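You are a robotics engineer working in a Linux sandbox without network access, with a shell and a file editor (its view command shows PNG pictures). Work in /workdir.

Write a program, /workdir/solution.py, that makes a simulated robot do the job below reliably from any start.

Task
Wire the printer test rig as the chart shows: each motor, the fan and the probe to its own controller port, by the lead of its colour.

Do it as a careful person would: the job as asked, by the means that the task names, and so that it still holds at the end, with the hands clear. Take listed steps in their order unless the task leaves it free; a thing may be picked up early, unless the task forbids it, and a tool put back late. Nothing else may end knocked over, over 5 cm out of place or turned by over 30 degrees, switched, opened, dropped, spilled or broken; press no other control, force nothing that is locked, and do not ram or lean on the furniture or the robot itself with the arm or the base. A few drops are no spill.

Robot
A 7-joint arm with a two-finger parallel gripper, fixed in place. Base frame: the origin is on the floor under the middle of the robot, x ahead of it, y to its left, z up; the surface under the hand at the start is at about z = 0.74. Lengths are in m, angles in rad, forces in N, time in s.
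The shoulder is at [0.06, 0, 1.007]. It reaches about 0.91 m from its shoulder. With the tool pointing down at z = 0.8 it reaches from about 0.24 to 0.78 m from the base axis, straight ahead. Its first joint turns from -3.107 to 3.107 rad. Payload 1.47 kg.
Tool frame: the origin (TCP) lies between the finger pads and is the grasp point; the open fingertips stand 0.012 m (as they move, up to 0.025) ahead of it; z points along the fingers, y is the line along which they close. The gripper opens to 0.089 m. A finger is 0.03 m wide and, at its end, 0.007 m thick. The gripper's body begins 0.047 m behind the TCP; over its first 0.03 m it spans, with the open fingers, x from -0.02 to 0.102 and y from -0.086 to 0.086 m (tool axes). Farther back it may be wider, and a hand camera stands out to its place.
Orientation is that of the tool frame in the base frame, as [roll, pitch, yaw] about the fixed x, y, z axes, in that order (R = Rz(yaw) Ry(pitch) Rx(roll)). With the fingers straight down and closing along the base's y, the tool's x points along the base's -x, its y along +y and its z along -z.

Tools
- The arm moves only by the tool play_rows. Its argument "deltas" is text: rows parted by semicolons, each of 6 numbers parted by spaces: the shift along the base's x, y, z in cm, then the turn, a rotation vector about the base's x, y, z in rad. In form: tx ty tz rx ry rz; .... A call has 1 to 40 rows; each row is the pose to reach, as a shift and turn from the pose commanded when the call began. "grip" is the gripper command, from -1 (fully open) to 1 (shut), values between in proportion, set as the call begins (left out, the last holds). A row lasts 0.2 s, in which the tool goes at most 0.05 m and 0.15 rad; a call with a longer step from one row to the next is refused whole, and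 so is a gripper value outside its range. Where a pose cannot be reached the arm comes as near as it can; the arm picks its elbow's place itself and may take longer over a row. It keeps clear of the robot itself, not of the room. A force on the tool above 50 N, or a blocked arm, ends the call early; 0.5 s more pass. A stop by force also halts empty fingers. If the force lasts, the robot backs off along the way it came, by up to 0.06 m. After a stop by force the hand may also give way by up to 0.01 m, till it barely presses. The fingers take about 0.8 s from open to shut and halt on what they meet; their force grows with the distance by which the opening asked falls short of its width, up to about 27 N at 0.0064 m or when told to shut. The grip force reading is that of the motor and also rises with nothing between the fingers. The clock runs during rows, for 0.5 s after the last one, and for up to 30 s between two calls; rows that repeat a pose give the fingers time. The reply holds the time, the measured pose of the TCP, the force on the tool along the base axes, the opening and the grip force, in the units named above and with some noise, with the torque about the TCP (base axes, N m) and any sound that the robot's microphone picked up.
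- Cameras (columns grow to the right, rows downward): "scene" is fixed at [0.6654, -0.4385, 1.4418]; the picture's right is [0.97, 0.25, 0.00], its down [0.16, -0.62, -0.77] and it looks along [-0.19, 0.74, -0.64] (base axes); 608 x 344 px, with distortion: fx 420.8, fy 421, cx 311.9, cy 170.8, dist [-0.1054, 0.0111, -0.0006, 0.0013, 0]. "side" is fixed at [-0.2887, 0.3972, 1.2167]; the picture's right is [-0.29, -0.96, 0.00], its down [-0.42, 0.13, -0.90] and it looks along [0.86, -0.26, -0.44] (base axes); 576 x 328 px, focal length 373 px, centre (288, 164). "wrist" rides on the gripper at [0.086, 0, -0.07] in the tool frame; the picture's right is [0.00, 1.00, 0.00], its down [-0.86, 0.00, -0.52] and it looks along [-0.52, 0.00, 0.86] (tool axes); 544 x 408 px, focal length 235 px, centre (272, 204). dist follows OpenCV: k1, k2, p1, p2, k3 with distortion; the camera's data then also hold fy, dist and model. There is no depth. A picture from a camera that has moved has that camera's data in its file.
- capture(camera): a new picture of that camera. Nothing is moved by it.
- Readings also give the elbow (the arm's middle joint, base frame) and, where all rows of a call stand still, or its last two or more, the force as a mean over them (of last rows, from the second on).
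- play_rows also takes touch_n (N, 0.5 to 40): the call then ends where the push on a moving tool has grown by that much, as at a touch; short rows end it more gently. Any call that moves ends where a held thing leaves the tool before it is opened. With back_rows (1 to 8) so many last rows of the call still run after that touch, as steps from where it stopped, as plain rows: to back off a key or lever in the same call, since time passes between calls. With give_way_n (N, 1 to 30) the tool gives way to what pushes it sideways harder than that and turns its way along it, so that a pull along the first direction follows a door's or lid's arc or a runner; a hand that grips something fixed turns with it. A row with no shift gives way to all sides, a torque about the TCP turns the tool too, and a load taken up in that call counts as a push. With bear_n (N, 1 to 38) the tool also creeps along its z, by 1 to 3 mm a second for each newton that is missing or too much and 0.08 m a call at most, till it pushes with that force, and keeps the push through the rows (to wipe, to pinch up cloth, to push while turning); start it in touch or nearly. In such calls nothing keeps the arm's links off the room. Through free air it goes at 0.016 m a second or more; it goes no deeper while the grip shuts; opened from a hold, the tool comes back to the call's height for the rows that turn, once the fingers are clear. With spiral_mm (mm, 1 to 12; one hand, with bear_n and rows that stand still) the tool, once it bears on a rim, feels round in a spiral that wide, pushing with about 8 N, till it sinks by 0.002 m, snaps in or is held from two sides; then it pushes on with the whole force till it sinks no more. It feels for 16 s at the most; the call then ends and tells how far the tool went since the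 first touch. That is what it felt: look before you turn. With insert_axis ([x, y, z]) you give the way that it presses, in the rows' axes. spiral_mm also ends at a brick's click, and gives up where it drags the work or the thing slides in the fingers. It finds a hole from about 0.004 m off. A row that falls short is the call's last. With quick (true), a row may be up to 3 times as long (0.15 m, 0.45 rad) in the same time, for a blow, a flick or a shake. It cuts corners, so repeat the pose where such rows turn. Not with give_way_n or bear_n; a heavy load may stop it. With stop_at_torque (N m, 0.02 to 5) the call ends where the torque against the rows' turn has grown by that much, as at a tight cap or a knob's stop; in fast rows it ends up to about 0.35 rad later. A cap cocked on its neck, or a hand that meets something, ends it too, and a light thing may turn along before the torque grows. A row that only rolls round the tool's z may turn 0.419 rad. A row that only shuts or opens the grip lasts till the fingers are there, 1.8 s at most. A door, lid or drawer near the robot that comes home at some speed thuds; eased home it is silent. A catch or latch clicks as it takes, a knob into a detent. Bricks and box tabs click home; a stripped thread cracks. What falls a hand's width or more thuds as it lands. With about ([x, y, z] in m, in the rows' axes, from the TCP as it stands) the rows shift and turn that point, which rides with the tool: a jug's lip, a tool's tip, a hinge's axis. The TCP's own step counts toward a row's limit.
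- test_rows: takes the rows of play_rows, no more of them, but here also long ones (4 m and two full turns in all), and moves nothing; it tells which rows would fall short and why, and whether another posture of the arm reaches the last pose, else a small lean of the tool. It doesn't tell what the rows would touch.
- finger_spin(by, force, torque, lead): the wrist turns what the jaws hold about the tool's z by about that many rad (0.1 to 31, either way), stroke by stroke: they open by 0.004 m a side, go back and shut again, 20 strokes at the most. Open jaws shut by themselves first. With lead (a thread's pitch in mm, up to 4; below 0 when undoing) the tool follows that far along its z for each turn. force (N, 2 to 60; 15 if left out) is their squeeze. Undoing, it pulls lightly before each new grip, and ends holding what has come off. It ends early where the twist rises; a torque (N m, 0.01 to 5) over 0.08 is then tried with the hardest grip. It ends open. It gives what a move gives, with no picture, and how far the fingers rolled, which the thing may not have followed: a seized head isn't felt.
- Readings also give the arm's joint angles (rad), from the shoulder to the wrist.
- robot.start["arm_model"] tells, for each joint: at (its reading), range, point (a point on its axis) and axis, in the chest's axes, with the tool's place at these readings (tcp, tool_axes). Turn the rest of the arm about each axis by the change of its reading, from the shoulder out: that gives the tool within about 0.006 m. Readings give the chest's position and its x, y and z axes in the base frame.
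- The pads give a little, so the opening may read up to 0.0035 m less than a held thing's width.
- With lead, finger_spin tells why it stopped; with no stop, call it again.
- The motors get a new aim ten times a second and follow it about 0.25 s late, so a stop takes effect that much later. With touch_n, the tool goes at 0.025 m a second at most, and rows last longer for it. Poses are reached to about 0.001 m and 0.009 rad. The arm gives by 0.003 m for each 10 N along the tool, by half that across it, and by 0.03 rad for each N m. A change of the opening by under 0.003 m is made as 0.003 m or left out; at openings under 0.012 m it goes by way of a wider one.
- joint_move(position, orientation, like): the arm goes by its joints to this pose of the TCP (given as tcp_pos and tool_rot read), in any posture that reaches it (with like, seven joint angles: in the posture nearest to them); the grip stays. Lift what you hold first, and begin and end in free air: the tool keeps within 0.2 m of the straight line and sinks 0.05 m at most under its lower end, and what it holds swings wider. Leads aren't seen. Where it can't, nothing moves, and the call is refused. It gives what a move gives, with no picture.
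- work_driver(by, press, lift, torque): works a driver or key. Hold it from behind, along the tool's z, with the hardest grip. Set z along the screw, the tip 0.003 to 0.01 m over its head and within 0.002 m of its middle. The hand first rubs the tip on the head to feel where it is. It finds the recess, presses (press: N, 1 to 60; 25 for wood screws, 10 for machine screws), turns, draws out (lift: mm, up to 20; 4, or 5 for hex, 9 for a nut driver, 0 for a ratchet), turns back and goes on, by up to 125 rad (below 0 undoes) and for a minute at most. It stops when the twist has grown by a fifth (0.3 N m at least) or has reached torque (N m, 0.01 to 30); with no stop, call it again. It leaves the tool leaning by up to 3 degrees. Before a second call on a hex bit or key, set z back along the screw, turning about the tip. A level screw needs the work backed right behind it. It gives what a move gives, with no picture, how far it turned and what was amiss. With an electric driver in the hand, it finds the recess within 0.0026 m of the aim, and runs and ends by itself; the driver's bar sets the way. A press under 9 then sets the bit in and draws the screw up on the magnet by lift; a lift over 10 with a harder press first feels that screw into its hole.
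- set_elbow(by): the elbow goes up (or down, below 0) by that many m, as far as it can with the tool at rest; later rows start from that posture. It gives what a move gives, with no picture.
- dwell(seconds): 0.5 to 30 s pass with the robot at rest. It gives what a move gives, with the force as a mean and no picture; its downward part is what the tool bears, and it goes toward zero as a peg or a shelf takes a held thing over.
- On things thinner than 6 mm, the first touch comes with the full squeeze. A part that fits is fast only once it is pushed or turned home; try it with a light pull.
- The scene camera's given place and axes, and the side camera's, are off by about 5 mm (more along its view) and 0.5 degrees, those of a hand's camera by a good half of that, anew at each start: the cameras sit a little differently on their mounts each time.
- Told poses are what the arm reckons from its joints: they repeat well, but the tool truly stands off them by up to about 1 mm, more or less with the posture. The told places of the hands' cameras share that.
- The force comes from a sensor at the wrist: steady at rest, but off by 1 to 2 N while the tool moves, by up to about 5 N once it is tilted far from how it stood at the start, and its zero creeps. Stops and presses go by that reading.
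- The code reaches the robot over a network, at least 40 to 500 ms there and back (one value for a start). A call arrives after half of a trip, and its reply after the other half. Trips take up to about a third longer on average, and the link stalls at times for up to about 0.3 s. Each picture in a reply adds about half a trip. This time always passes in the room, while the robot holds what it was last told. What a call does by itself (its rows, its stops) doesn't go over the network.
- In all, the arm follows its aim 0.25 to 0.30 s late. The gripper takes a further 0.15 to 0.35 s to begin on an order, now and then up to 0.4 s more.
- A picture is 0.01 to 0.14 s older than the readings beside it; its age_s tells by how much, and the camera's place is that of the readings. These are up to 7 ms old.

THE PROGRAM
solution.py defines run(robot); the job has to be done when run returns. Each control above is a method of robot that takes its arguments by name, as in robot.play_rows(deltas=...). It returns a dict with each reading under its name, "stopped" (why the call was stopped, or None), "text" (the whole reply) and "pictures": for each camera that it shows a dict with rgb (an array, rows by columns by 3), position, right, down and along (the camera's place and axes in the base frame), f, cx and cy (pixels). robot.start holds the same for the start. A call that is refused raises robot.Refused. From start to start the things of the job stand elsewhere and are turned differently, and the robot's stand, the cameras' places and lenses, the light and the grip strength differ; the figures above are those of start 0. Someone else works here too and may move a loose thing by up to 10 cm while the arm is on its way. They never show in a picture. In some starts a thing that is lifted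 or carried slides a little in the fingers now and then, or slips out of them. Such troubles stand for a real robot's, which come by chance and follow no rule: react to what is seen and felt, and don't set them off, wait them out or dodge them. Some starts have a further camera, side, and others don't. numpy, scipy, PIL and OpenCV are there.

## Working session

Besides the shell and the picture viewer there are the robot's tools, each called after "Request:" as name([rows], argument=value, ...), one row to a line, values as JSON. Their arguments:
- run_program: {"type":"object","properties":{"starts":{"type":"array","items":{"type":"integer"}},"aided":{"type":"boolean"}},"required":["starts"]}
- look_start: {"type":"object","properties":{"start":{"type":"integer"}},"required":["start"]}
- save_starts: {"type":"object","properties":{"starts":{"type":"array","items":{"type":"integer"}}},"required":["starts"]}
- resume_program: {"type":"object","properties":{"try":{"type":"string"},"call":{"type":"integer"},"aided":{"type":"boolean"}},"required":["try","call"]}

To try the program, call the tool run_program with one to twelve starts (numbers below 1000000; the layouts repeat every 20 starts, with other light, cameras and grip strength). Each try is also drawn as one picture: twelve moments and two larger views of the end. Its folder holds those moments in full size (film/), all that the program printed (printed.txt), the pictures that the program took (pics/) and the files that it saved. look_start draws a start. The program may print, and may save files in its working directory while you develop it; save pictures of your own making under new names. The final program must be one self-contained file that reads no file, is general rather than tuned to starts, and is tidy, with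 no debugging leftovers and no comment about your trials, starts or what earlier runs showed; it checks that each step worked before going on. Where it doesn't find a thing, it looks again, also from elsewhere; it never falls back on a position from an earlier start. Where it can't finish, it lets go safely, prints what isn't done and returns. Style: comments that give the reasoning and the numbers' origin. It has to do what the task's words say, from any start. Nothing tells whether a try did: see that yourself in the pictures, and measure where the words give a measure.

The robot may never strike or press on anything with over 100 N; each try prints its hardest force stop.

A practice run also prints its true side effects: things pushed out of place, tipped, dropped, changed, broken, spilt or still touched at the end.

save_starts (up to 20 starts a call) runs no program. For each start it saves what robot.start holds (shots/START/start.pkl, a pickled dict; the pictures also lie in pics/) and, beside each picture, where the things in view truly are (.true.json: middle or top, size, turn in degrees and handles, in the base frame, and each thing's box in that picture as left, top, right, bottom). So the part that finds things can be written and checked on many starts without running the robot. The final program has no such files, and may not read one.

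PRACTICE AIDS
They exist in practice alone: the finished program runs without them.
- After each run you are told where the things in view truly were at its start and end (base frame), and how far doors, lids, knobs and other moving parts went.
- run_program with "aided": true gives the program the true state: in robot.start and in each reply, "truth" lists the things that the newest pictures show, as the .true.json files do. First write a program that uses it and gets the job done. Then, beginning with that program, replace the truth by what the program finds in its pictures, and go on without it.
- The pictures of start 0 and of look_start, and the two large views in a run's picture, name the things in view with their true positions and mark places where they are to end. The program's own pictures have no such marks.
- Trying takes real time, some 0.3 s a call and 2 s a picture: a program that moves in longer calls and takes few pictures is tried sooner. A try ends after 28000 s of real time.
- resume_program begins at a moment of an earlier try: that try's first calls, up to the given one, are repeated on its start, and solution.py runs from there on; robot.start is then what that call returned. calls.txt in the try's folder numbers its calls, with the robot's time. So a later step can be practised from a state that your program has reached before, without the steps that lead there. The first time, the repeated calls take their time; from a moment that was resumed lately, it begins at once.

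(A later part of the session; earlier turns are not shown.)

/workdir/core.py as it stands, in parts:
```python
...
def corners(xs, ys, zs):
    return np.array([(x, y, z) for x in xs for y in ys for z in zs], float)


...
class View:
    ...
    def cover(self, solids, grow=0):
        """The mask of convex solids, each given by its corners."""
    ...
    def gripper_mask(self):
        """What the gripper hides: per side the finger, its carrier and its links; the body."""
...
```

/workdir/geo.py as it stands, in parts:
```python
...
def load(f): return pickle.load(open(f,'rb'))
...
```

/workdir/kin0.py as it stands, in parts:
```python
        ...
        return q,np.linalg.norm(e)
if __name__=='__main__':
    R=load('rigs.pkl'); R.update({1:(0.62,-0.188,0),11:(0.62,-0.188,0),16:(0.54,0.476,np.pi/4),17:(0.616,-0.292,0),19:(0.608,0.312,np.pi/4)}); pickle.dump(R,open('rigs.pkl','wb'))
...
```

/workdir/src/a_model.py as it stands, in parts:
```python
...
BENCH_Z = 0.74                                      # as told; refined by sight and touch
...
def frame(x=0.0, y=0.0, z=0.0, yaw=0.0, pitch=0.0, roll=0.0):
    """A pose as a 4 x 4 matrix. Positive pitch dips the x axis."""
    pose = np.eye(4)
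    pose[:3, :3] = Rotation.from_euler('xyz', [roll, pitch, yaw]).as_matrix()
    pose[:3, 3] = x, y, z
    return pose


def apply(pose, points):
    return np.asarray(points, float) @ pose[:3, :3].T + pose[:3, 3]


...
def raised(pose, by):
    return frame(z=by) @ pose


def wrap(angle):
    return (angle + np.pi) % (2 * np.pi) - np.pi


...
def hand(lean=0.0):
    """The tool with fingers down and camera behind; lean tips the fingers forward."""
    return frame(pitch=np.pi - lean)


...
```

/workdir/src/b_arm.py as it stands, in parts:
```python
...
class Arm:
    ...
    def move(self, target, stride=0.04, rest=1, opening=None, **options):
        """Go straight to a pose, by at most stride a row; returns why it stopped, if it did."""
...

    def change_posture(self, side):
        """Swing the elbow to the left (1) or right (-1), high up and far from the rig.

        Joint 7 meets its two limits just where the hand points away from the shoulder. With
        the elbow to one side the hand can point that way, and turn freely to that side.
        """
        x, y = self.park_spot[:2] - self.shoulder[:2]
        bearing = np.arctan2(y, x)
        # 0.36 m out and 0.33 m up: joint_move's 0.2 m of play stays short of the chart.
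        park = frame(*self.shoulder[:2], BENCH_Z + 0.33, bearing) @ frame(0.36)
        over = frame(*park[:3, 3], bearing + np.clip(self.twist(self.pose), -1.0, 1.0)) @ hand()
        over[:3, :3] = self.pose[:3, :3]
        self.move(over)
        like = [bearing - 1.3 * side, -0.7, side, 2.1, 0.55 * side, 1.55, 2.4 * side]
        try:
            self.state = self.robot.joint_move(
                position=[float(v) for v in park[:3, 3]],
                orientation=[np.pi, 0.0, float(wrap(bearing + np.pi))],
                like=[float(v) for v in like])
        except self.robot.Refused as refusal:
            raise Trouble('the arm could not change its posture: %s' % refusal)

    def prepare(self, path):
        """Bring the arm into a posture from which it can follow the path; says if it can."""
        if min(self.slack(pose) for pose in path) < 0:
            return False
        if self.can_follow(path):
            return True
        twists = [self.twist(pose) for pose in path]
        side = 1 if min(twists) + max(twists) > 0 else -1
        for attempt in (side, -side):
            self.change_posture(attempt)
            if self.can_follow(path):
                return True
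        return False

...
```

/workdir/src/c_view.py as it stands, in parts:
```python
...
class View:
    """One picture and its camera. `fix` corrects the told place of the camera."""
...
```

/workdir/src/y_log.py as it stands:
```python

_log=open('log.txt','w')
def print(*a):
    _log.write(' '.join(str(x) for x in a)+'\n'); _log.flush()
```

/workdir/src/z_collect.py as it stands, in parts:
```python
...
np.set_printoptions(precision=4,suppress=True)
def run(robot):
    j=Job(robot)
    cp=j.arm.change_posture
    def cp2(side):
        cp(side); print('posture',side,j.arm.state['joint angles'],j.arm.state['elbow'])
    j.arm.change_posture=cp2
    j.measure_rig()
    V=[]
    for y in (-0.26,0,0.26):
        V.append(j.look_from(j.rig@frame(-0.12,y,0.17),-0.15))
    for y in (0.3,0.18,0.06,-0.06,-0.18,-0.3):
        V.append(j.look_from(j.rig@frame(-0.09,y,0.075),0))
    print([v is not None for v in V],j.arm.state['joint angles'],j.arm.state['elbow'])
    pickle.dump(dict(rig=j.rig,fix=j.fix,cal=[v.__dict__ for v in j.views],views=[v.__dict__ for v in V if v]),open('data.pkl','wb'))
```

Request:
run_program(starts=[0,2,4,5,9,12,14,16])

```text
start 0: the program crashed; ended at 16 s after 10 calls; force stops 0; side effects: none; picture: runs/006_start0/film.png
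truly, at the start (base frame, m): red lead middle [0.369, 0.362, 0.743]; red plug middle [0.445, 0.466, 0.746], turned -61.0 degrees; red plug middle [0.468, 0.424, 0.746], turned -61.0 degrees; green lead middle [0.184, 0.345, 0.743]; green plug middle [0.298, 0.396, 0.746], turned -77.0 degrees; green plug middle [0.309, 0.349, 0.746], turned -77.0 degrees; blue lead middle [0.534, 0.111, 0.744]; blue plug middle [0.627, 0.201, 0.746], turned -56.0 degrees; blue plug middle [0.645, 0.156, 0.746], turned -50.0 degrees; yellow lead middle [0.434, 0.247, 0.743]; yellow plug middle [0.476, 0.365, 0.746], turned -31.0 degrees; yellow plug middle [0.518, 0.34, 0.746], turned -31.0 degrees; black lead middle [0.613, 0.075, 0.744]; black plug middle [0.722, 0.133, 0.746], turned -70.0 degrees; black plug middle [0.736, 0.087, 0.746], turned -74.0 degrees; white lead middle [0.523, 0.219, 0.743]
truly, at the end (base frame, m): red lead middle [0.369, 0.362, 0.743]; red plug middle [0.445, 0.466, 0.746], turned -61.0 degrees; red plug middle [0.468, 0.424, 0.746], turned -61.0 degrees; green lead middle [0.184, 0.345, 0.743]; green plug middle [0.298, 0.396, 0.746], turned -77.0 degrees; green plug middle [0.309, 0.349, 0.746], turned -77.0 degrees; blue lead middle [0.534, 0.111, 0.744]; blue plug middle [0.627, 0.201, 0.746], turned -56.0 degrees; blue plug middle [0.645, 0.156, 0.746], turned -50.0 degrees; yellow lead middle [0.434, 0.247, 0.743]; yellow plug middle [0.476, 0.365, 0.746], turned -31.0 degrees; yellow plug middle [0.518, 0.34, 0.746], turned -31.0 degrees; black lead middle [0.613, 0.075, 0.744]; black plug middle [0.722, 0.133, 0.746], turned -70.0 degrees; black plug middle [0.736, 0.087, 0.746], turned -74.0 degrees; white lead middle [0.523, 0.219,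 0.743]
Traceback (most recent call last):
  File "solution.py", line 174, in change_posture
    self.state = self.robot.joint_move(
                 ~~~~~~~~~~~~~~~~~~~~~^
Refused: it found no way there; nothing moved

During handling of the above exception, another exception occurred:

Traceback (most recent call last):
  File "solution.py", line 516, in run
    j.measure_rig()
    ~~~~~~~~~~~~~^^
  File "solution.py", line 496, in measure_rig
    view = self.look_from(self.rig @ frame(x, y, z, yaw), lean)
  File "solution.py", line 457, in look_from
    return self.look() if self.arm.travel(self.leaning(spot, lean)) else None
                          ~~~~~~~~~~~~~~~^^^^^^^^^^^^^^^^^^^^^^^^^^
  File "solution.py", line 197, in travel
    if not self.prepare([target]):
           ~~~~~~~~~~~~^^^^^^^^^^
  File "solution.py", line 190, in prepare
    self.change_posture(attempt)
    ~~~~~~~~~~~~~~~~~~~^^^^^^^^^
  File "solution.py", line 514, in cp2
    cp(side); print('posture',side,j.arm.state['joint angles'],j.arm.state['elbow'])
    ~~^^^^^^
  File "solution.py", line 179, in change_posture
    raise Trouble('the arm could not change its posture: %s' % refusal)
<run_path>.Trouble: the arm could not change its posture: it found no way there; nothing moved

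start 2: the program ran to its end; ended at 68 s after 61 calls; force stops 0; side effects: none; picture: runs/006_start2/film.png
truly, at the start (base frame, m): red lead middle [0.339, -0.13, 0.743]; red plug middle [0.463, -0.116, 0.746], turned -95.0 degrees; red plug middle [0.459, -0.164, 0.746], turned -95.0 degrees; green lead middle [0.284, -0.098, 0.744]; green plug middle [0.388, -0.029, 0.746], turned -68.0 degrees; green plug middle [0.407, -0.073, 0.746], turned -67.0 degrees; blue lead middle [0.379, -0.404, 0.743]; blue plug middle [0.48, -0.338, 0.746], turned -61.0 degrees; blue plug middle [0.504, -0.38, 0.746], turned -61.0 degrees; yellow lead middle [0.5, -0.161, 0.743]; yellow plug middle [0.594, -0.084, 0.746], turned -97.0 degrees; yellow plug middle [0.587, -0.131, 0.746], turned -97.0 degrees; black lead middle [0.484, -0.654, 0.743]; black plug middle [0.572, -0.567, 0.746], turned -56.0 degrees; black plug middle [0.598, -0.607, 0.746], turned -56.0 degrees; white lead middle [0.338, -0.483, 0.743]
truly, at the end (base frame, m): red lead middle [0.339, -0.13, 0.743]; red plug middle [0.463, -0.116, 0.746], turned -95.0 degrees; red plug middle [0.459, -0.164, 0.746], turned -95.0 degrees; green lead middle [0.284, -0.098, 0.744]; green plug middle [0.388, -0.029, 0.746], turned -68.0 degrees; green plug middle [0.407, -0.073, 0.746], turned -67.0 degrees; blue lead middle [0.379, -0.404, 0.743]; blue plug middle [0.48, -0.338, 0.746], turned -61.0 degrees; blue plug middle [0.504, -0.38, 0.746], turned -61.0 degrees; yellow lead middle [0.5, -0.161, 0.743]; yellow plug middle [0.594, -0.084, 0.746], turned -97.0 degrees; yellow plug middle [0.587, -0.131, 0.746], turned -97.0 degrees; black lead middle [0.484, -0.654, 0.743]; black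 plug middle [0.572, -0.567, 0.746], turned -56.0 degrees; black plug middle [0.598, -0.607, 0.746], turned -56.0 degrees; white lead middle [0.338, -0.483, 0.743]

start 4: the program ran to its end; ended at 52 s after 55 calls; force stops 0; side effects: none; picture: runs/006_start4/film.png
truly, at the start (base frame, m): red lead middle [0.35, -0.307, 0.743]; red plug middle [0.439, -0.395, 0.746], turned -145.0 degrees; red plug middle [0.399, -0.421, 0.746], turned -145.0 degrees; green lead middle [0.421, -0.216, 0.743]; green plug middle [0.543, -0.245, 0.746], turned -114.0 degrees; green plug middle [0.523, -0.289, 0.746], turned -114.0 degrees; blue lead middle [0.149, -0.364, 0.744]; blue plug middle [0.245, -0.449, 0.746], turned -143.0 degrees; blue plug middle [0.193, -0.483, 0.746], turned -151.0 degrees; yellow lead middle [0.242, -0.29, 0.743]; yellow plug middle [0.318, -0.382, 0.746], turned -152.0 degrees; yellow plug middle [0.284, -0.412, 0.746], turned -157.0 degrees; black lead middle [-0.081, -0.597, 0.743]; black plug middle [0.041, -0.62, 0.746], turned -112.0 degrees; black plug middle [0.023, -0.664, 0.746], turned -112.0 degrees; white lead middle [0.24, -0.435, 0.743]
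truly, at the end (base frame, m): red lead middle [0.35, -0.307, 0.743]; red plug middle [0.439, -0.395, 0.746], turned -145.0 degrees; red plug middle [0.399, -0.421, 0.746], turned -145.0 degrees; green lead middle [0.421, -0.216, 0.743]; green plug middle [0.543, -0.245, 0.746], turned -114.0 degrees; green plug middle [0.523, -0.289, 0.746], turned -114.0 degrees; blue lead middle [0.149, -0.364, 0.744]; blue plug middle [0.245, -0.449, 0.746], turned -143.0 degrees; blue plug middle [0.193, -0.483, 0.746], turned -151.0 degrees; yellow lead middle [0.242, -0.29, 0.743]; yellow plug middle [0.318, -0.382, 0.746], turned -152.0 degrees; yellow plug middle [0.284, -0.412, 0.746], turned -157.0 degrees; black lead middle [-0.081, -0.597, 0.743]; black plug middle [0.041, -0.62, 0.746], turned -112.0 degrees; black plug middle [0.023, -0.664, 0.746], turned -112.0 degrees; white lead middle [0.24, -0.435, 0.743]

start 5: the program ran to its end; ended at 51 s after 55 calls; force stops 0; side effects: none; picture: runs/006_start5/film.png
truly, at the start (base frame, m): red lead middle [0.328, -0.071, 0.743]; red plug middle [0.453, -0.084, 0.746], turned -107.0 degrees; red plug middle [0.439, -0.13, 0.746], turned -107.0 degrees; green lead middle [0.406, 0.058, 0.743]; green plug middle [0.52, 0.11, 0.746], turned -76.0 degrees; green plug middle [0.531, 0.063, 0.746], turned -76.0 degrees; blue lead middle [0.372, -0.232, 0.743]; blue plug middle [0.493, -0.201, 0.746], turned -87.0 degrees; blue plug middle [0.496, -0.249, 0.746], turned -87.0 degrees; yellow lead middle [0.454, -0.066, 0.744]; yellow plug middle [0.566, -0.012, 0.746], turned -76.0 degrees; yellow plug middle [0.578, -0.058, 0.746], turned -76.0 degrees; black lead middle [0.414, -0.413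, 0.743]; black plug middle [0.534, -0.443, 0.746], turned -115.0 degrees; black plug middle [0.514, -0.486, 0.746], turned -115.0 degrees; white lead middle [0.474, -0.326, 0.743]
truly, at the end (base frame, m): red lead middle [0.328, -0.071, 0.743]; red plug middle [0.453, -0.084, 0.746], turned -107.0 degrees; red plug middle [0.439, -0.13, 0.746], turned -107.0 degrees; green lead middle [0.406, 0.058, 0.743]; green plug middle [0.52, 0.11, 0.746], turned -76.0 degrees; green plug middle [0.531, 0.063, 0.746], turned -76.0 degrees; blue lead middle [0.372, -0.232, 0.743]; blue plug middle [0.493, -0.201, 0.746], turned -87.0 degrees; blue plug middle [0.496, -0.249, 0.746], turned -87.0 degrees; yellow lead middle [0.454, -0.066, 0.744]; yellow plug middle [0.566, -0.012, 0.746], turned -76.0 degrees; yellow plug middle [0.578, -0.058, 0.746], turned -76.0 degrees; black lead middle [0.414, -0.413, 0.743]; black plug middle [0.534, -0.443, 0.746], turned -115.0 degrees; black plug middle [0.514, -0.486, 0.746], turned -115.0 degrees; white lead middle [0.474, -0.326, 0.743]

start 9: the program ran to its end; ended at 45 s after 55 calls; force stops 0; side effects: none; picture: runs/006_start9/film.png
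truly, at the start (base frame, m): red lead middle [0.498, 0.326, 0.744]; red plug middle [0.603, 0.398, 0.746], turned -64.0 degrees; red plug middle [0.617, 0.353, 0.746], turned -67.0 degrees; green lead middle [0.395, 0.432, 0.743]; green plug middle [0.49, 0.514, 0.746], turned -60.0 degrees; green plug middle [0.514, 0.473, 0.746], turned -60.0 degrees; blue lead middle [0.537, 0.058, 0.742]; blue plug middle [0.636, 0.049, 0.746], turned -75.0 degrees; blue plug middle [0.649, 0.003, 0.746], turned -75.0 degrees; yellow lead middle [0.523, 0.26, 0.744]; yellow plug middle [0.647, 0.266, 0.746], turned -94.0 degrees; yellow plug middle [0.641, 0.219, 0.746], turned -99.0 degrees; black lead middle [0.389, -0.028, 0.743]; black plug middle [0.513, -0.026, 0.746], turned -100.0 degrees; black plug middle [0.504, -0.074, 0.746], turned -100.0 degrees; white lead middle [0.471, 0.003, 0.743]
truly, at the end (base frame, m): red lead middle [0.498, 0.326, 0.744]; red plug middle [0.603, 0.398, 0.746], turned -64.0 degrees; red plug middle [0.617, 0.353, 0.746], turned -67.0 degrees; green lead middle [0.395, 0.432, 0.743]; green plug middle [0.49, 0.514, 0.746], turned -60.0 degrees; green plug middle [0.514, 0.473, 0.746], turned -60.0 degrees; blue lead middle [0.537, 0.058, 0.742]; blue plug middle [0.636, 0.049, 0.746], turned -75.0 degrees; blue plug middle [0.649, 0.003, 0.746], turned -75.0 degrees; yellow lead middle [0.523, 0.26, 0.744]; yellow plug middle [0.647, 0.266, 0.746], turned -94.0 degrees; yellow plug middle [0.641, 0.219, 0.746], turned -99.0 degrees; black lead middle [0.389, -0.028, 0.743]; black plug middle [0.513, -0.026, 0.746], turned -100.0 degrees; black plug middle [0.504, -0.074, 0.746], turned -100.0 degrees; white lead middle [0.471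, 0.003, 0.743]

start 12: the program ran to its end; ended at 54 s after 55 calls; force stops 0; side effects: none; picture: runs/006_start12/film.png
truly, at the start (base frame, m): red lead middle [0.326, 0.084, 0.743]; red plug middle [0.445, 0.122, 0.746], turned -84.0 degrees; red plug middle [0.45, 0.074, 0.746], turned -84.0 degrees; green lead middle [0.311, 0.178, 0.743]; green plug middle [0.43, 0.216, 0.746], turned -83.0 degrees; green plug middle [0.436, 0.169, 0.746], turned -83.0 degrees; blue lead middle [0.324, -0.182, 0.745]; blue plug middle [0.412, -0.093, 0.746], turned -55.0 degrees; blue plug middle [0.439, -0.132, 0.746], turned -54.0 degrees; yellow lead middle [0.422, -0.152, 0.746]; yellow plug middle [0.532, -0.079, 0.746], turned -67.0 degrees; yellow plug middle [0.535, -0.126, 0.746], turned -62.0 degrees; black lead middle [0.397, -0.281, 0.743]; black plug middle [0.508, -0.335, 0.746], turned -127.0 degrees; black plug middle [0.479, -0.374, 0.746], turned -127.0 degrees; white lead middle [0.414, -0.186, 0.744]
truly, at the end (base frame, m): red lead middle [0.326, 0.084, 0.743]; red plug middle [0.445, 0.122, 0.746], turned -84.0 degrees; red plug middle [0.45, 0.074, 0.746], turned -84.0 degrees; green lead middle [0.311, 0.178, 0.743]; green plug middle [0.43, 0.216, 0.746], turned -83.0 degrees; green plug middle [0.436, 0.169, 0.746], turned -83.0 degrees; blue lead middle [0.324, -0.182, 0.745]; blue plug middle [0.412, -0.093, 0.746], turned -55.0 degrees; blue plug middle [0.439, -0.132, 0.746], turned -54.0 degrees; yellow lead middle [0.422, -0.152, 0.746]; yellow plug middle [0.532, -0.079, 0.746], turned -67.0 degrees; yellow plug middle [0.535, -0.126, 0.746], turned -62.0 degrees; black lead middle [0.397, -0.281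, 0.743]; black plug middle [0.508, -0.335, 0.746], turned -127.0 degrees; black plug middle [0.479, -0.374, 0.746], turned -127.0 degrees; white lead middle [0.414, -0.186, 0.744]

start 14: the program crashed; ended at 14 s after 7 calls; force stops 0; side effects: none; picture: runs/006_start14/film.png
truly, at the start (base frame, m): red lead middle [0.161, 0.465, 0.743]; red plug middle [0.107, 0.577, 0.746], turned 15.0 degrees; red plug middle [0.153, 0.589, 0.746], turned 15.0 degrees; green lead middle [-0.043, 0.437, 0.743]; green plug middle [-0.005, 0.557, 0.746], turned -29.0 degrees; green plug middle [0.037, 0.533, 0.746], turned -29.0 degrees; blue lead middle [0.322, 0.365, 0.743]; blue plug middle [0.284, 0.484, 0.746], turned 7.0 degrees; blue plug middle [0.332, 0.49, 0.746], turned 7.0 degrees; yellow lead middle [0.245, 0.439, 0.743]; yellow plug middle [0.226, 0.561, 0.746], turned 2.0 degrees; yellow plug middle [0.274, 0.562, 0.746], turned 2.0 degrees; black lead middle [0.408, 0.474, 0.745]; black plug middle [0.463, 0.585, 0.746], turned -38.0 degrees; black plug middle [0.501, 0.555, 0.746], turned -35.0 degrees; white lead middle [0.395, 0.458, 0.743]
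truly, at the end (base frame, m): red lead middle [0.161, 0.465, 0.743]; red plug middle [0.107, 0.577, 0.746], turned 15.0 degrees; red plug middle [0.153, 0.589, 0.746], turned 15.0 degrees; green lead middle [-0.043, 0.437, 0.743]; green plug middle [-0.005, 0.557, 0.746], turned -29.0 degrees; green plug middle [0.037, 0.533, 0.746], turned -29.0 degrees; blue lead middle [0.322, 0.365, 0.743]; blue plug middle [0.284, 0.484, 0.746], turned 7.0 degrees; blue plug middle [0.332, 0.49, 0.746], turned 7.0 degrees; yellow lead middle [0.245, 0.439, 0.743]; yellow plug middle [0.226, 0.561, 0.746], turned 2.0 degrees; yellow plug middle [0.274, 0.562, 0.746], turned 2.0 degrees; black lead middle [0.408, 0.474, 0.745]; black plug middle [0.463, 0.585, 0.746], turned -38.0 degrees; black plug middle [0.501, 0.555, 0.746], turned -35.0 degrees; white lead middle [0.395, 0.458, 0.743]
Traceback (most recent call last):
  File "solution.py", line 174, in change_posture
    self.state = self.robot.joint_move(
                 ~~~~~~~~~~~~~~~~~~~~~^
Refused: it found no way there; nothing moved

During handling of the above exception, another exception occurred:

Traceback (most recent call last):
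  File "solution.py", line 516, in run
    j.measure_rig()
    ~~~~~~~~~~~~~^^
  File "solution.py", line 488, in measure_rig
    views = [self.look_from(self.rig @ frame(-0.09, 0, 0.15))]
             ~~~~~~~~~~~~~~^^^^^^^^^^^^^^^^^^^^^^^^^^^^^^^^^^
  File "solution.py", line 457, in look_from
    return self.look() if self.arm.travel(self.leaning(spot, lean)) else None
                          ~~~~~~~~~~~~~~~^^^^^^^^^^^^^^^^^^^^^^^^^^
  File "solution.py", line 197, in travel
    if not self.prepare([target]):
           ~~~~~~~~~~~~^^^^^^^^^^
  File "solution.py", line 190, in prepare
    self.change_posture(attempt)
    ~~~~~~~~~~~~~~~~~~~^^^^^^^^^
  File "solution.py", line 514, in cp2
    cp(side); print('posture',side,j.arm.state['joint angles'],j.arm.state['elbow'])
    ~~^^^^^^
  File "solution.py", line 179, in change_posture
    raise Trouble('the arm could not change its posture: %s' % refusal)
<run_path>.Trouble: the arm could not change its posture: it found no way there; nothing moved

start 16: the program crashed; ended at 15 s after 10 calls; force stops 0; side effects: none; picture: runs/006_start16/film.png
truly, at the start (base frame, m): red lead middle [0.228, 0.49, 0.743]; red plug middle [0.341, 0.545, 0.746], turned -75.0 degrees; red plug middle [0.353, 0.499, 0.746], turned -75.0 degrees; green lead middle [0.136, 0.538, 0.743]; green plug middle [0.22, 0.631, 0.746], turned -53.0 degrees; green plug middle [0.249, 0.593, 0.746], turned -53.0 degrees; blue lead middle [0.431, 0.358, 0.744]; blue plug middle [0.475, 0.462, 0.746], turned -41.0 degrees; blue plug middle [0.523, 0.456, 0.746], turned -40.0 degrees; yellow lead middle [0.395, 0.407, 0.743]; yellow plug middle [0.402, 0.532, 0.746], turned -16.0 degrees; yellow plug middle [0.446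, 0.52, 0.746], turned -15.0 degrees; black lead middle [0.541, 0.136, 0.743]; black plug middle [0.645, 0.201, 0.746], turned -69.0 degrees; black plug middle [0.662, 0.157, 0.746], turned -69.0 degrees; white lead middle [0.474, 0.244, 0.743]
truly, at the end (base frame, m): red lead middle [0.228, 0.49, 0.743]; red plug middle [0.341, 0.545, 0.746], turned -75.0 degrees; red plug middle [0.353, 0.499, 0.746], turned -75.0 degrees; green lead middle [0.136, 0.538, 0.743]; green plug middle [0.22, 0.631, 0.746], turned -53.0 degrees; green plug middle [0.249, 0.593, 0.746], turned -53.0 degrees; blue lead middle [0.431, 0.358, 0.744]; blue plug middle [0.475, 0.462, 0.746], turned -41.0 degrees; blue plug middle [0.523, 0.456, 0.746], turned -40.0 degrees; yellow lead middle [0.395, 0.407, 0.743]; yellow plug middle [0.402, 0.532, 0.746], turned -16.0 degrees; yellow plug middle [0.446, 0.52, 0.746], turned -15.0 degrees; black lead middle [0.541, 0.136, 0.743]; black plug middle [0.645, 0.201, 0.746], turned -69.0 degrees; black plug middle [0.662, 0.157, 0.746], turned -69.0 degrees; white lead middle [0.474, 0.244, 0.743]
Traceback (most recent call last):
  File "solution.py", line 174, in change_posture
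    self.state = self.robot.joint_move(
                 ~~~~~~~~~~~~~~~~~~~~~^
Refused: it found no way there; nothing moved

During handling of the above exception, another exception occurred:

Traceback (most recent call last):
  File "solution.py", line 516, in run
    j.measure_rig()
    ~~~~~~~~~~~~~^^
  File "solution.py", line 496, in measure_rig
    view = self.look_from(self.rig @ frame(x, y, z, yaw), lean)
  File "solution.py", line 457, in look_from
    return self.look() if self.arm.travel(self.leaning(spot, lean)) else None
                          ~~~~~~~~~~~~~~~^^^^^^^^^^^^^^^^^^^^^^^^^^
  File "solution.py", line 197, in travel
    if not self.prepare([target]):
           ~~~~~~~~~~~~^^^^^^^^^^
  File "solution.py", line 190, in prepare
    self.change_posture(attempt)
    ~~~~~~~~~~~~~~~~~~~^^^^^^^^^
  File "solution.py", line 514, in cp2
    cp(side); print('posture',side,j.arm.state['joint angles'],j.arm.state['elbow'])
    ~~^^^^^^
  File "solution.py", line 179, in change_posture
    raise Trouble('the arm could not change its posture: %s' % refusal)
<run_path>.Trouble: the arm could not change its posture: it found no way there; nothing moved
```

```bash
cd /workdir; for d in runs/006*; do echo $d; grep -v '^spot\|^first' $d/log.txt | cut -c1-150; done
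```

```text
runs/006_start0
check 0.88 [0.6076 0.3361 0.74  ] 0.8025286549959428
runs/006_start12
check 0.84 [ 0.5738 -0.0895  0.74  ] -0.01335592915370959
cal 8 122 0.10593926507768003 [ 0.5706 -0.0899  0.7394] -0.0006148952928273439 [-0.0003 -0.0021  0.0054]
cal 8 126 0.10021699885689372 [ 0.5706 -0.09    0.7394] -0.00064751560921621 [-0.0004 -0.0021  0.0055]
[True, True, True, True, True, True, True, True, True] [0.173, 1.019, -1.232, 1.716, 1.033, 1.206, 1.796] [0.323, -0.0039, 1.146]
runs/006_start14
check 0.91 [0.2365 0.6186 0.74  ] 1.5879729729057366
runs/006_start16
check 0.92 [0.534  0.4786 0.74  ] 0.7703931354817358
runs/006_start2
check 0.88 [ 0.615  -0.2887  0.74  ] 0.02725137792397381
posture 1 [-1.948, -0.759, 0.859, 2.098, 0.546, 1.597, 2.595] [0.162, 0.1499, 1.243]
posture 1 [-1.951, -0.773, 0.857, 2.107, 0.557, 1.595, 2.592] [0.164, 0.1518, 1.2411]
cal 8 132 0.09541752083541155 [ 0.6185 -0.2901  0.7394] -0.0008370170925493496 [-0.001   0.0015  0.    ]
cal 8 131 0.09098231469548068 [ 0.6185 -0.2901  0.7394] -0.0009581705825611596 [-0.001   0.0014  0.    ]
[True, True, True, True, True, True, True, True, True] [-0.846, 1.154, -0.298, 0.768, 0.576, 1.121, 1.97] [0.239, -0.226, 1.08]
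runs/006_start4
check 0.89 [ 0.3408 -0.5352  0.74  ] -0.7913897143840593
cal 8 121 0.14247504901723573 [ 0.3389 -0.5376  0.7389] -0.7849275571218021 [-0.0015 -0.0011  0.0041]
cal 8 122 0.13690952128150968 [ 0.3389 -0.5376  0.7389] -0.7849328031584899 [-0.0015 -0.0011  0.0041]
[True, True, True, True, True, True, True, True, True] [-1.176, 1.079, -0.761, 1.044, 0.695, 1.25, 2.072] [0.133, -0.269, 1.112]
runs/006_start5
check 0.91 [ 0.6162 -0.1876  0.74  ] 0.0013746743447760057
cal 8 131 0.09734714497551522 [ 0.6196 -0.1883  0.7398] 0.0006946141027277131 [ 0.0008  0.0005 -0.0064]
cal 8 129 0.10188324214909983 [ 0.6196 -0.1883  0.7398] 0.0007662906950035103 [ 0.0008  0.0005 -0.0064]
[True, True, True, True, True, True, True, True, True] [-0.356, 1.068, -0.829, 1.117, 0.752, 1.243, 2.012] [0.303, -0.1321, 1.1171]
runs/006_start9
check 0.93 [0.6667 0.2102 0.74  ] 0.001223843008183956
cal 8 133 0.08812000197714553 [0.6704 0.2106 0.739 ] -0.0005123991774477964 [ 0.0011 -0.     -0.0019]
cal 8 132 0.08542849187173829 [0.6704 0.2106 0.739 ] -0.0005130330815968083 [ 0.0012 -0.     -0.0019]
[True, True, True, True, True, True, True, True, True] [-0.826, 0.508, 0.709, 1.977, -0.447, 0.815, -3.005] [0.2051, -0.1069, 1.2439]
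```

```bash
cd /workdir && python3 - <<'E'
import re
s=open('src/b_arm.py').read()
a=s.index('    def change_posture'); b=s.index('    def prepare')
s=s[:a]+'''    def change_posture(self, side):
        """Take a plain posture, elbow up, from which the hand turns left (1) or right (-1).

        Joint 7 meets its two limits just where the hand points away from the shoulder, so
        to get from one side of that heading to the other it has to go the long way round.
        """
        x, y = self.park_spot[:2] - self.shoulder[:2]
        bearing = np.arctan2(y, x)
        # 0.36 m out and 0.33 m up: joint_move's 0.2 m of play stays short of the chart.
        spot = apply(frame(*self.shoulder[:2], BENCH_Z + 0.33, bearing), (0.36, 0, 0))
        wound = np.sign(self.state['joint angles'][6])
        self.move(raised(self.pose, 0.06))
        self.move(frame(*spot, bearing + wound * max(abs(self.twist(self.pose)), 1.0)) @ hand())
        try:
            self.state = self.robot.joint_move(
                position=[float(value) for value in spot],
                orientation=[np.pi, 0.0, float(wrap(bearing + side + np.pi))],
                like=[float(bearing), -0.3, 0.0, 2.0, 0.0, 1.45, side * (np.pi - 1.0)])
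        except self.robot.Refused:
            for twist in (wound * 2.4, side * 2.4, side * 1.0):
                self.move(frame(*spot, bearing + twist) @ hand())

'''+s[b:]
open('src/b_arm.py','w').write(s)
s=open('src/z_collect.py').read()
s=s.replace('def run(robot):','def run(robot):\n    try: run2(robot)\n    except Exception:\n        import traceback; print(traceback.format_exc())\ndef run2(robot):')
open('src/z_collect.py','w').write(s)
E
cat src/a_model.py src/b_arm.py src/c_view.py src/d_rig.py > core.py; cat core.py src/g_job0.py src/y_log.py src/z_collect.py > solution.py
cat > dv.py <<'E'
import pickle,numpy as np,cv2
np.set_printoptions(precision=4,suppress=True,linewidth=200)
def mk(d,View):
    v=View.__new__(View); v.__dict__.update(d); return v
def save(f,im): cv2.imwrite(f,np.ascontiguousarray(im[:,:,::-1]))
def tile(ims,cols):
    h=max(i.shape[0] for i in ims);w=max(i.shape[1] for i in ims)
    M=np.zeros(((len(ims)+cols-1)//cols*h,cols*w,3),np.uint8)
    for k,i in enumerate(ims): M[k//cols*h:k//cols*h+i.shape[0],k%cols*w:k%cols*w+i.shape[1]]=i
    return M
E
python3 - <<'E'
from dv import *
ims=[]
for s in (4,5,9,12):
    D=pickle.load(open(f'runs/006_start{s}/data.pkl','rb'))
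    ims+=[D['views'][k]['rgb'][:330] for k in (0,1,7)]
save('v/a.png',tile(ims,3))
E
```

```text
(no output)
```

View /workdir/v/a.png

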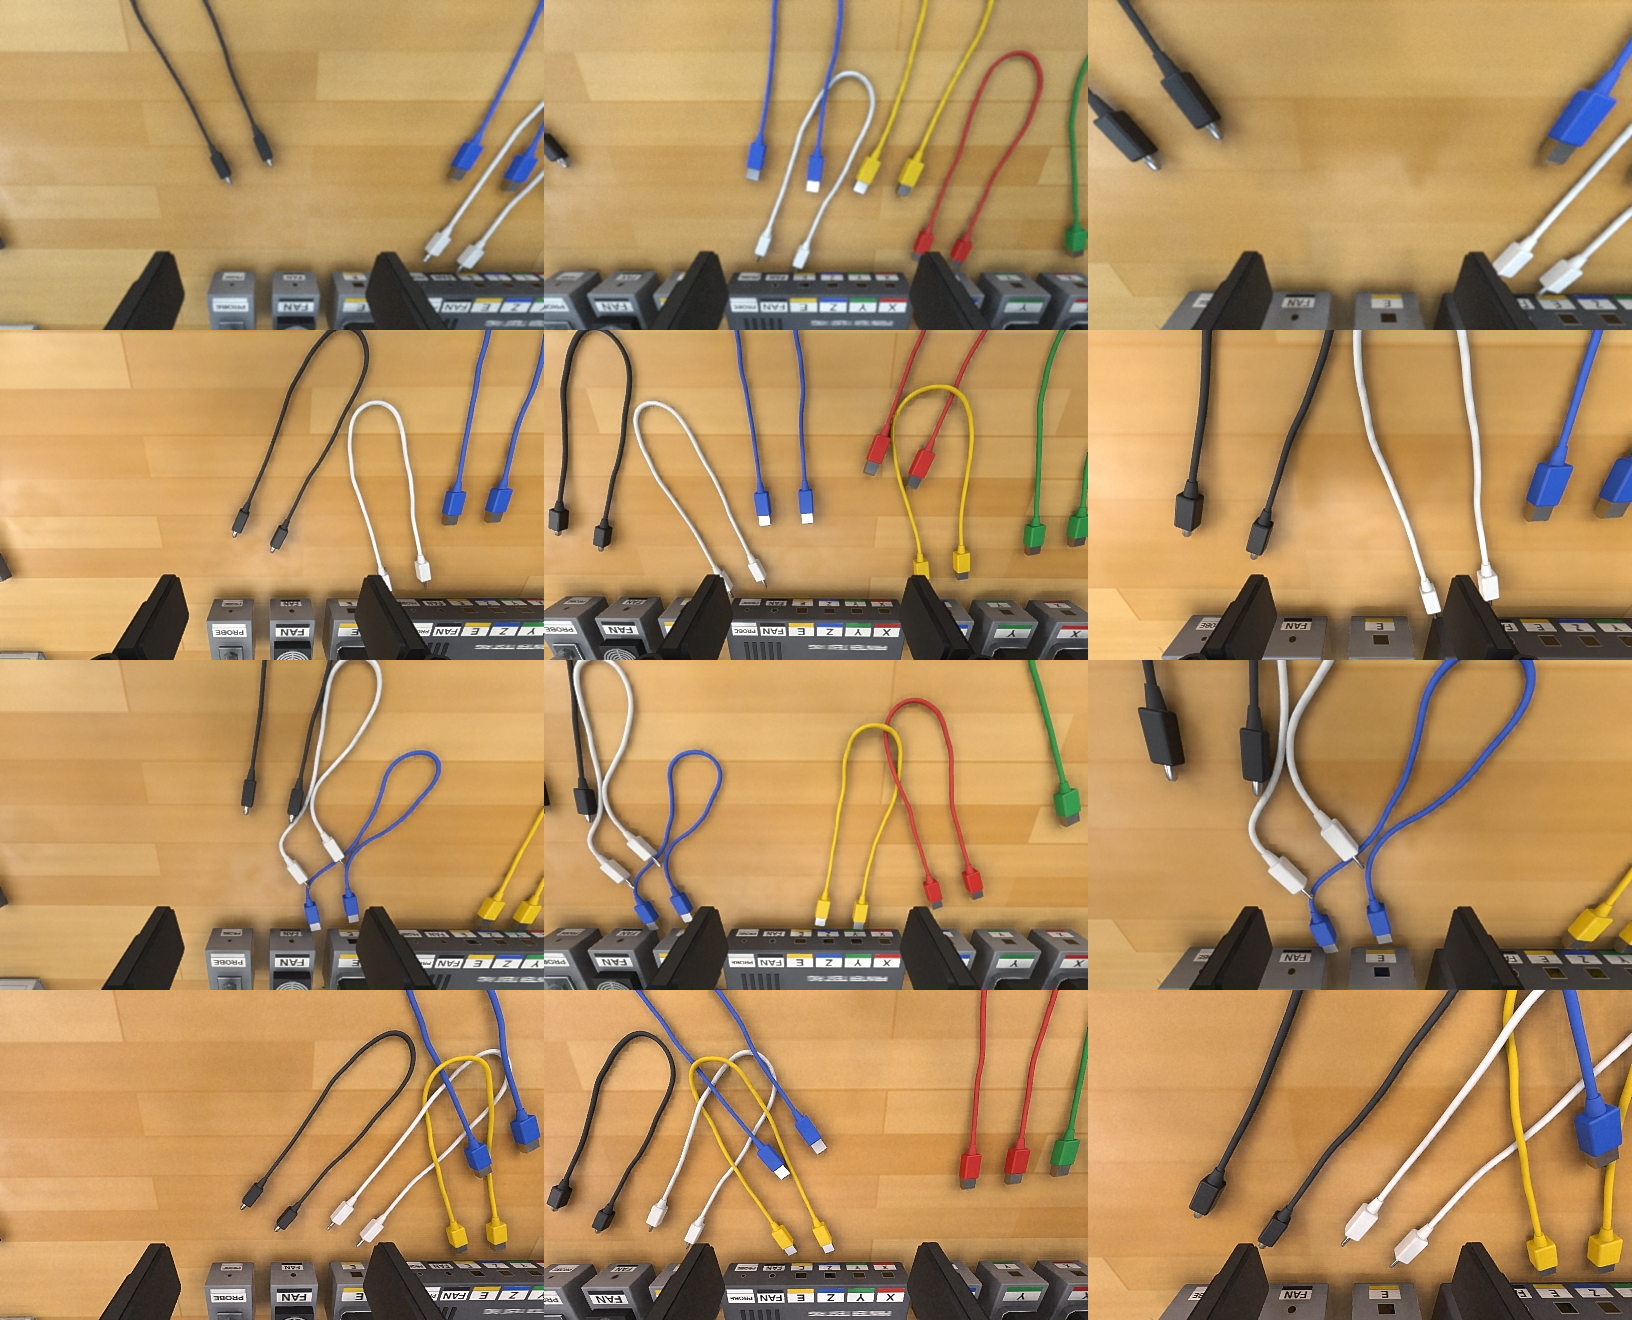

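Request:
run_program(starts=[0,14,16,27])

```text
start 0: the program ran to its end; ended at 60 s after 59 calls; force stops 0; side effects: none; picture: runs/007_start0/film.png
truly, at the start (base frame, m): red lead middle [0.369, 0.362, 0.743]; red plug middle [0.445, 0.466, 0.746], turned -61.0 degrees; red plug middle [0.468, 0.424, 0.746], turned -61.0 degrees; green lead middle [0.184, 0.345, 0.743]; green plug middle [0.298, 0.396, 0.746], turned -77.0 degrees; green plug middle [0.309, 0.349, 0.746], turned -77.0 degrees; blue lead middle [0.534, 0.111, 0.744]; blue plug middle [0.627, 0.201, 0.746], turned -56.0 degrees; blue plug middle [0.645, 0.156, 0.746], turned -50.0 degrees; yellow lead middle [0.434, 0.247, 0.743]; yellow plug middle [0.476, 0.365, 0.746], turned -31.0 degrees; yellow plug middle [0.518, 0.34, 0.746], turned -31.0 degrees; black lead middle [0.613, 0.075, 0.744]; black plug middle [0.722, 0.133, 0.746], turned -70.0 degrees; black plug middle [0.736, 0.087, 0.746], turned -74.0 degrees; white lead middle [0.523, 0.219, 0.743]
truly, at the end (base frame, m): red lead middle [0.369, 0.362, 0.743]; red plug middle [0.445, 0.466, 0.746], turned -61.0 degrees; red plug middle [0.468, 0.424, 0.746], turned -61.0 degrees; green lead middle [0.184, 0.345, 0.743]; green plug middle [0.298, 0.396, 0.746], turned -77.0 degrees; green plug middle [0.309, 0.349, 0.746], turned -77.0 degrees; blue lead middle [0.534, 0.111, 0.744]; blue plug middle [0.627, 0.201, 0.746], turned -56.0 degrees; blue plug middle [0.645, 0.156, 0.746], turned -50.0 degrees; yellow lead middle [0.434, 0.247, 0.743]; yellow plug middle [0.476, 0.365, 0.746], turned -31.0 degrees; yellow plug middle [0.518, 0.34, 0.746], turned -31.0 degrees; black lead middle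 [0.613, 0.075, 0.744]; black plug middle [0.722, 0.133, 0.746], turned -70.0 degrees; black plug middle [0.736, 0.087, 0.746], turned -74.0 degrees; white lead middle [0.523, 0.219, 0.743]

start 14: the program ran to its end; ended at 80 s after 67 calls; force stops 0; side effects: none; picture: runs/007_start14/film.png
truly, at the start (base frame, m): red lead middle [0.161, 0.465, 0.743]; red plug middle [0.107, 0.577, 0.746], turned 15.0 degrees; red plug middle [0.153, 0.589, 0.746], turned 15.0 degrees; green lead middle [-0.043, 0.437, 0.743]; green plug middle [-0.005, 0.557, 0.746], turned -29.0 degrees; green plug middle [0.037, 0.533, 0.746], turned -29.0 degrees; blue lead middle [0.322, 0.365, 0.743]; blue plug middle [0.284, 0.484, 0.746], turned 7.0 degrees; blue plug middle [0.332, 0.49, 0.746], turned 7.0 degrees; yellow lead middle [0.245, 0.439, 0.743]; yellow plug middle [0.226, 0.561, 0.746], turned 2.0 degrees; yellow plug middle [0.274, 0.562, 0.746], turned 2.0 degrees; black lead middle [0.408, 0.474, 0.745]; black plug middle [0.463, 0.585, 0.746], turned -38.0 degrees; black plug middle [0.501, 0.555, 0.746], turned -35.0 degrees; white lead middle [0.395, 0.458, 0.743]
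truly, at the end (base frame, m): red lead middle [0.161, 0.465, 0.743]; red plug middle [0.107, 0.577, 0.746], turned 15.0 degrees; red plug middle [0.153, 0.589, 0.746], turned 15.0 degrees; green lead middle [-0.043, 0.437, 0.743]; green plug middle [-0.005, 0.557, 0.746], turned -29.0 degrees; green plug middle [0.037, 0.533, 0.746], turned -29.0 degrees; blue lead middle [0.322, 0.365, 0.743]; blue plug middle [0.284, 0.484, 0.746], turned 7.0 degrees; blue plug middle [0.332, 0.49, 0.746], turned 7.0 degrees; yellow lead middle [0.245, 0.439, 0.743]; yellow plug middle [0.226, 0.561, 0.746], turned 2.0 degrees; yellow plug middle [0.274, 0.562, 0.746], turned 2.0 degrees; black lead middle [0.408, 0.474, 0.745]; black plug middle [0.463, 0.585, 0.746], turned -38.0 degrees; black plug middle [0.501, 0.555, 0.746], turned -35.0 degrees; white lead middle [0.395, 0.458, 0.743]

start 16: the program ran to its end; ended at 84 s after 67 calls; force stops 0; side effects: none; picture: runs/007_start16/film.png
truly, at the start (base frame, m): red lead middle [0.228, 0.49, 0.743]; red plug middle [0.341, 0.545, 0.746], turned -75.0 degrees; red plug middle [0.353, 0.499, 0.746], turned -75.0 degrees; green lead middle [0.136, 0.538, 0.743]; green plug middle [0.22, 0.631, 0.746], turned -53.0 degrees; green plug middle [0.249, 0.593, 0.746], turned -53.0 degrees; blue lead middle [0.431, 0.358, 0.744]; blue plug middle [0.475, 0.462, 0.746], turned -41.0 degrees; blue plug middle [0.523, 0.456, 0.746], turned -40.0 degrees; yellow lead middle [0.395, 0.407, 0.743]; yellow plug middle [0.402, 0.532, 0.746], turned -16.0 degrees; yellow plug middle [0.446, 0.52, 0.746], turned -15.0 degrees; black lead middle [0.541, 0.136, 0.743]; black plug middle [0.645, 0.201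, 0.746], turned -69.0 degrees; black plug middle [0.662, 0.157, 0.746], turned -69.0 degrees; white lead middle [0.474, 0.244, 0.743]
truly, at the end (base frame, m): red lead middle [0.228, 0.49, 0.743]; red plug middle [0.341, 0.545, 0.746], turned -75.0 degrees; red plug middle [0.353, 0.499, 0.746], turned -75.0 degrees; green lead middle [0.136, 0.538, 0.743]; green plug middle [0.22, 0.631, 0.746], turned -53.0 degrees; green plug middle [0.249, 0.593, 0.746], turned -53.0 degrees; blue lead middle [0.431, 0.358, 0.744]; blue plug middle [0.475, 0.462, 0.746], turned -41.0 degrees; blue plug middle [0.523, 0.456, 0.746], turned -40.0 degrees; yellow lead middle [0.395, 0.407, 0.743]; yellow plug middle [0.402, 0.532, 0.746], turned -16.0 degrees; yellow plug middle [0.446, 0.52, 0.746], turned -15.0 degrees; black lead middle [0.541, 0.136, 0.743]; black plug middle [0.645, 0.201, 0.746], turned -69.0 degrees; black plug middle [0.662, 0.157, 0.746], turned -69.0 degrees; white lead middle [0.474, 0.244, 0.743]

start 27: the program ran to its end; ended at 52 s after 59 calls; force stops 0; side effects: none; picture: runs/007_start27/film.png
truly, at the start (base frame, m): red lead middle [0.472, -0.114, 0.747]; red plug middle [0.588, -0.072, 0.746], turned -80.0 degrees; red plug middle [0.596, -0.12, 0.746], turned -80.0 degrees; green lead middle [0.283, -0.011, 0.741]; green plug middle [0.404, 0.023, 0.746], turned -85.0 degrees; green plug middle [0.407, -0.025, 0.746], turned -85.0 degrees; blue lead middle [0.415, -0.316, 0.744]; blue plug middle [0.526, -0.256, 0.746], turned -72.0 degrees; blue plug middle [0.539, -0.303, 0.746], turned -74.0 degrees; yellow lead middle [0.374, -0.123, 0.743]; yellow plug middle [0.496, -0.149, 0.746], turned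 -113.0 degrees; yellow plug middle [0.477, -0.194, 0.746], turned -113.0 degrees; black lead middle [0.478, -0.432, 0.743]; black plug middle [0.601, -0.408, 0.746], turned -95.0 degrees; black plug middle [0.597, -0.456, 0.746], turned -95.0 degrees; white lead middle [0.403, -0.349, 0.744]
truly, at the end (base frame, m): red lead middle [0.472, -0.114, 0.747]; red plug middle [0.588, -0.072, 0.746], turned -80.0 degrees; red plug middle [0.596, -0.12, 0.746], turned -80.0 degrees; green lead middle [0.283, -0.011, 0.741]; green plug middle [0.404, 0.023, 0.746], turned -85.0 degrees; green plug middle [0.407, -0.025, 0.746], turned -85.0 degrees; blue lead middle [0.415, -0.316, 0.744]; blue plug middle [0.526, -0.256, 0.746], turned -72.0 degrees; blue plug middle [0.539, -0.303, 0.746], turned -74.0 degrees; yellow lead middle [0.374, -0.123, 0.743]; yellow plug middle [0.496, -0.149, 0.746], turned -113.0 degrees; yellow plug middle [0.477, -0.194, 0.746], turned -113.0 degrees; black lead middle [0.478, -0.432, 0.743]; black plug middle [0.601, -0.408, 0.746], turned -95.0 degrees; black plug middle [0.597, -0.456, 0.746], turned -95.0 degrees; white lead middle [0.403, -0.349, 0.744]
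```

```bash
cd /workdir && grep -h 'posture\|^cal\|True\|Error' runs/007*/log.txt | cut -c1-130 | awk '!/^cal/ || NR%2' | head -24; cat > t1.py <<'E'
from dv import *
from core import *
import glob,json
def truth(s):
    T={}
    for c in ('scene','wrist','side'):
        for t in json.load(open(f'shots/{s%20}/pics/000_{c}.true.json'))['things']: T[(t['name'],tuple(t['centre']))]=t
    return list(T.values())
if __name__=='__main__':
  F={}
  for f in sorted(glob.glob('runs/00[67]*/data.pkl')):
    s=int(f.split('start')[1].split('/')[0]); D=pickle.load(open(f,'rb'))
    for d in D['views']:
        v=mk(d,View); hid=v.gripper_mask(); im=cv2.GaussianBlur(v.rgb.astype(np.float32),(0,0),0.7)
        zone=v.cover([apply(D['rig'],corners((-0.2,-0.01),(-0.45,0.45),(0,)))])&~hid
        W=np.median(im[zone],0); L=np.log((im+8)/(W+8)); X=np.dstack([L[...,0]-L[...,1],L[...,1]-L[...,2],L[...,1]])
        F.setdefault('W',[]).append(W[None])
        bg=zone.copy()
        for t in truth(s):
            if 'plug' in t['name']:
                P=frame(*t['centre'],np.radians(t['yaw']+90))
                m=v.cover([apply(P,corners((-0.016,0.004),(-0.004,0.004),(-0.004,0.004)))])&~hid
                F.setdefault(t['name'],[]).append(X[m])
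        F.setdefault('white',[]).append(X[zone&(X[...,1]<-0.35)&(X[...,2]>0)&(X[...,0]>-0.45)&(X[...,1]>-0.9)])
        F.setdefault('zone',[]).append(X[zone][::20])
  for k,v in F.items():
    v=np.vstack(v); print(k,len(v),*[np.percentile(v[:,i],[2,10,50,90,98]).round(2) for i in range(3)])
  Z=np.vstack(F['zone']); ims=[]
  for i,j,r in((0,1,[[-1.5,1.5],[-1.6,1.2]]),(2,1,[[-2,0.8],[-1.6,1.2]])):
    H=np.log1p(np.histogram2d(Z[:,j],Z[:,i],[280,int((r[0][1]-r[0][0])*100)],r[::-1])[0]); im=cv2.applyColorMap((H/H.max()*255).astype(np.uint8),cv2.COLORMAP_TURBO)[:,:,::-1]
    im=cv2.resize(im,None,fx=2,fy=2,interpolation=0)
    for x in np.arange(r[0][0],r[0][1],.5): cv2.putText(im,'|%.1f'%x,(int((x-r[0][0])*200),12),0,.4,(255,255,255))
    for y in np.arange(-1.5,1.2,.25): cv2.putText(im,'_%.2f'%y,(0,int((y+1.6)*200)),0,.4,(255,255,255))
    ims.append(im)
  save('v/a.png',tile(ims,2))
E
python3 t1.py
```

```text
posture 1 [0.321, -0.405, 0.096, 2.142, 0.04, 1.407, 2.107] [-0.0061, -0.017, 1.297]
cal 8 127 0.10485143533898622 [0.6078 0.3383 0.74  ] 0.7852349647434584 [ 0.0023 -0.0015  0.002 ]
[True, True, True, True, True, True, True, True, True] [0.414, 1.126, -0.714, 0.911, 0.658, 1.292, 2.203] [0.332, 0.0819, 1.0969]
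posture 1 [1.119, -0.405, 0.038, 2.142, 0.014, 1.401, 2.128] [0.0291, -0.0591, 1.2971]
cal 8 128 0.12328791277968776 [0.2406 0.6193 0.7391] 1.5706265888375863 [-0.0031 -0.0024 -0.0025]
posture -1 [1.187, -0.405, -0.019, 2.143, -0.005, 1.401, -2.138] [0.0361, -0.0631, 1.297]
posture 1 [1.101, -0.401, 0.054, 2.14, 0.016, 1.405, 2.128] [0.0269, -0.058, 1.2969]
[True, True, True, True, True, True, True, True, True] [0.833, 1.07, -0.021, 0.846, 0.056, 1.19, 2.372] [0.2511, 0.2081, 1.1019]
posture 1 [0.709, -0.401, 0.072, 2.138, 0.026, 1.407, 2.117] [0.0071, -0.04, 1.297]
cal 8 130 0.12946210601221253 [0.5367 0.4794 0.7392] 0.7856679550717842 [-0.0021  0.0017 -0.003 ]
posture -1 [0.798, -0.403, 0.003, 2.14, -0.002, 1.401, -2.142] [0.013, -0.048, 1.2971]
posture 1 [0.674, -0.407, 0.099, 2.142, 0.042, 1.403, 2.101] [0.0042, -0.038, 1.297]
[True, True, True, True, True, True, True, True, True] [0.389, 0.815, -0.11, 1.3, 0.093, 1.031, 2.628] [0.2932, 0.0889, 1.1698]
posture 1 [-0.567, -0.398, -0.019, 2.135, -0.007, 1.408, 2.15] [0.004, 0.034, 1.297]
cal 8 126 0.1291768512830771 [ 0.6195 -0.2388  0.739 ] 0.000756045207271025 [ 0.0046 -0.0003  0.0015]
[True, True, True, True, True, True, True, True, True] [-0.599, 1.166, -0.663, 0.806, 0.67, 1.295, 2.054] [0.278, -0.1879, 1.084]
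W 81 [156.67 161.35 188.5  207.98 220.19] [118.03 123.86 148.09 161.63 169.01] [ 67.09  71.3   88.01  98.08 104.36]
red plug 41754 [0.58 0.67 0.88 1.05 1.12] [-0.46 -0.44 -0.4  -0.19 -0.06] [-1.38 -1.23 -0.93 -0.62 -0.48]
green plug 29614 [-1.21 -1.18 -1.09 -0.96 -0.79] [0.   0.07 0.13 0.2  0.27] [-0.32 -0.2  -0.07  0.02  0.11]
blue plug 46613 [-0.85 -0.82 -0.68 -0.58 -0.52] [-1.26 -1.23 -1.16 -1.08 -1.01] [-1.   -0.77 -0.48 -0.31 -0.22]
yellow plug 39320 [-0.11 -0.09 -0.08  0.03  0.1 ] [0.3  0.51 0.88 1.53 1.75] [-0.33 -0.09  0.21  0.3   0.37]
black plug 30962 [-0.29 -0.27 -0.25 -0.07 -0.01] [-0.55 -0.53 -0.5  -0.29 -0.18] [-1.54 -1.41 -0.91 -0.64 -0.47]
white 171449 [-0.28 -0.27 -0.24 -0.18 -0.15] [-0.52 -0.5  -0.47 -0.4  -0.36] [0.02 0.09 0.34 0.46 0.51]
zone 489871 [-0.49 -0.06 -0.01  0.04  0.15] [-0.53 -0.15 -0.01  0.1   0.36] [-0.8  -0.32 -0.    0.13  0.24]
```

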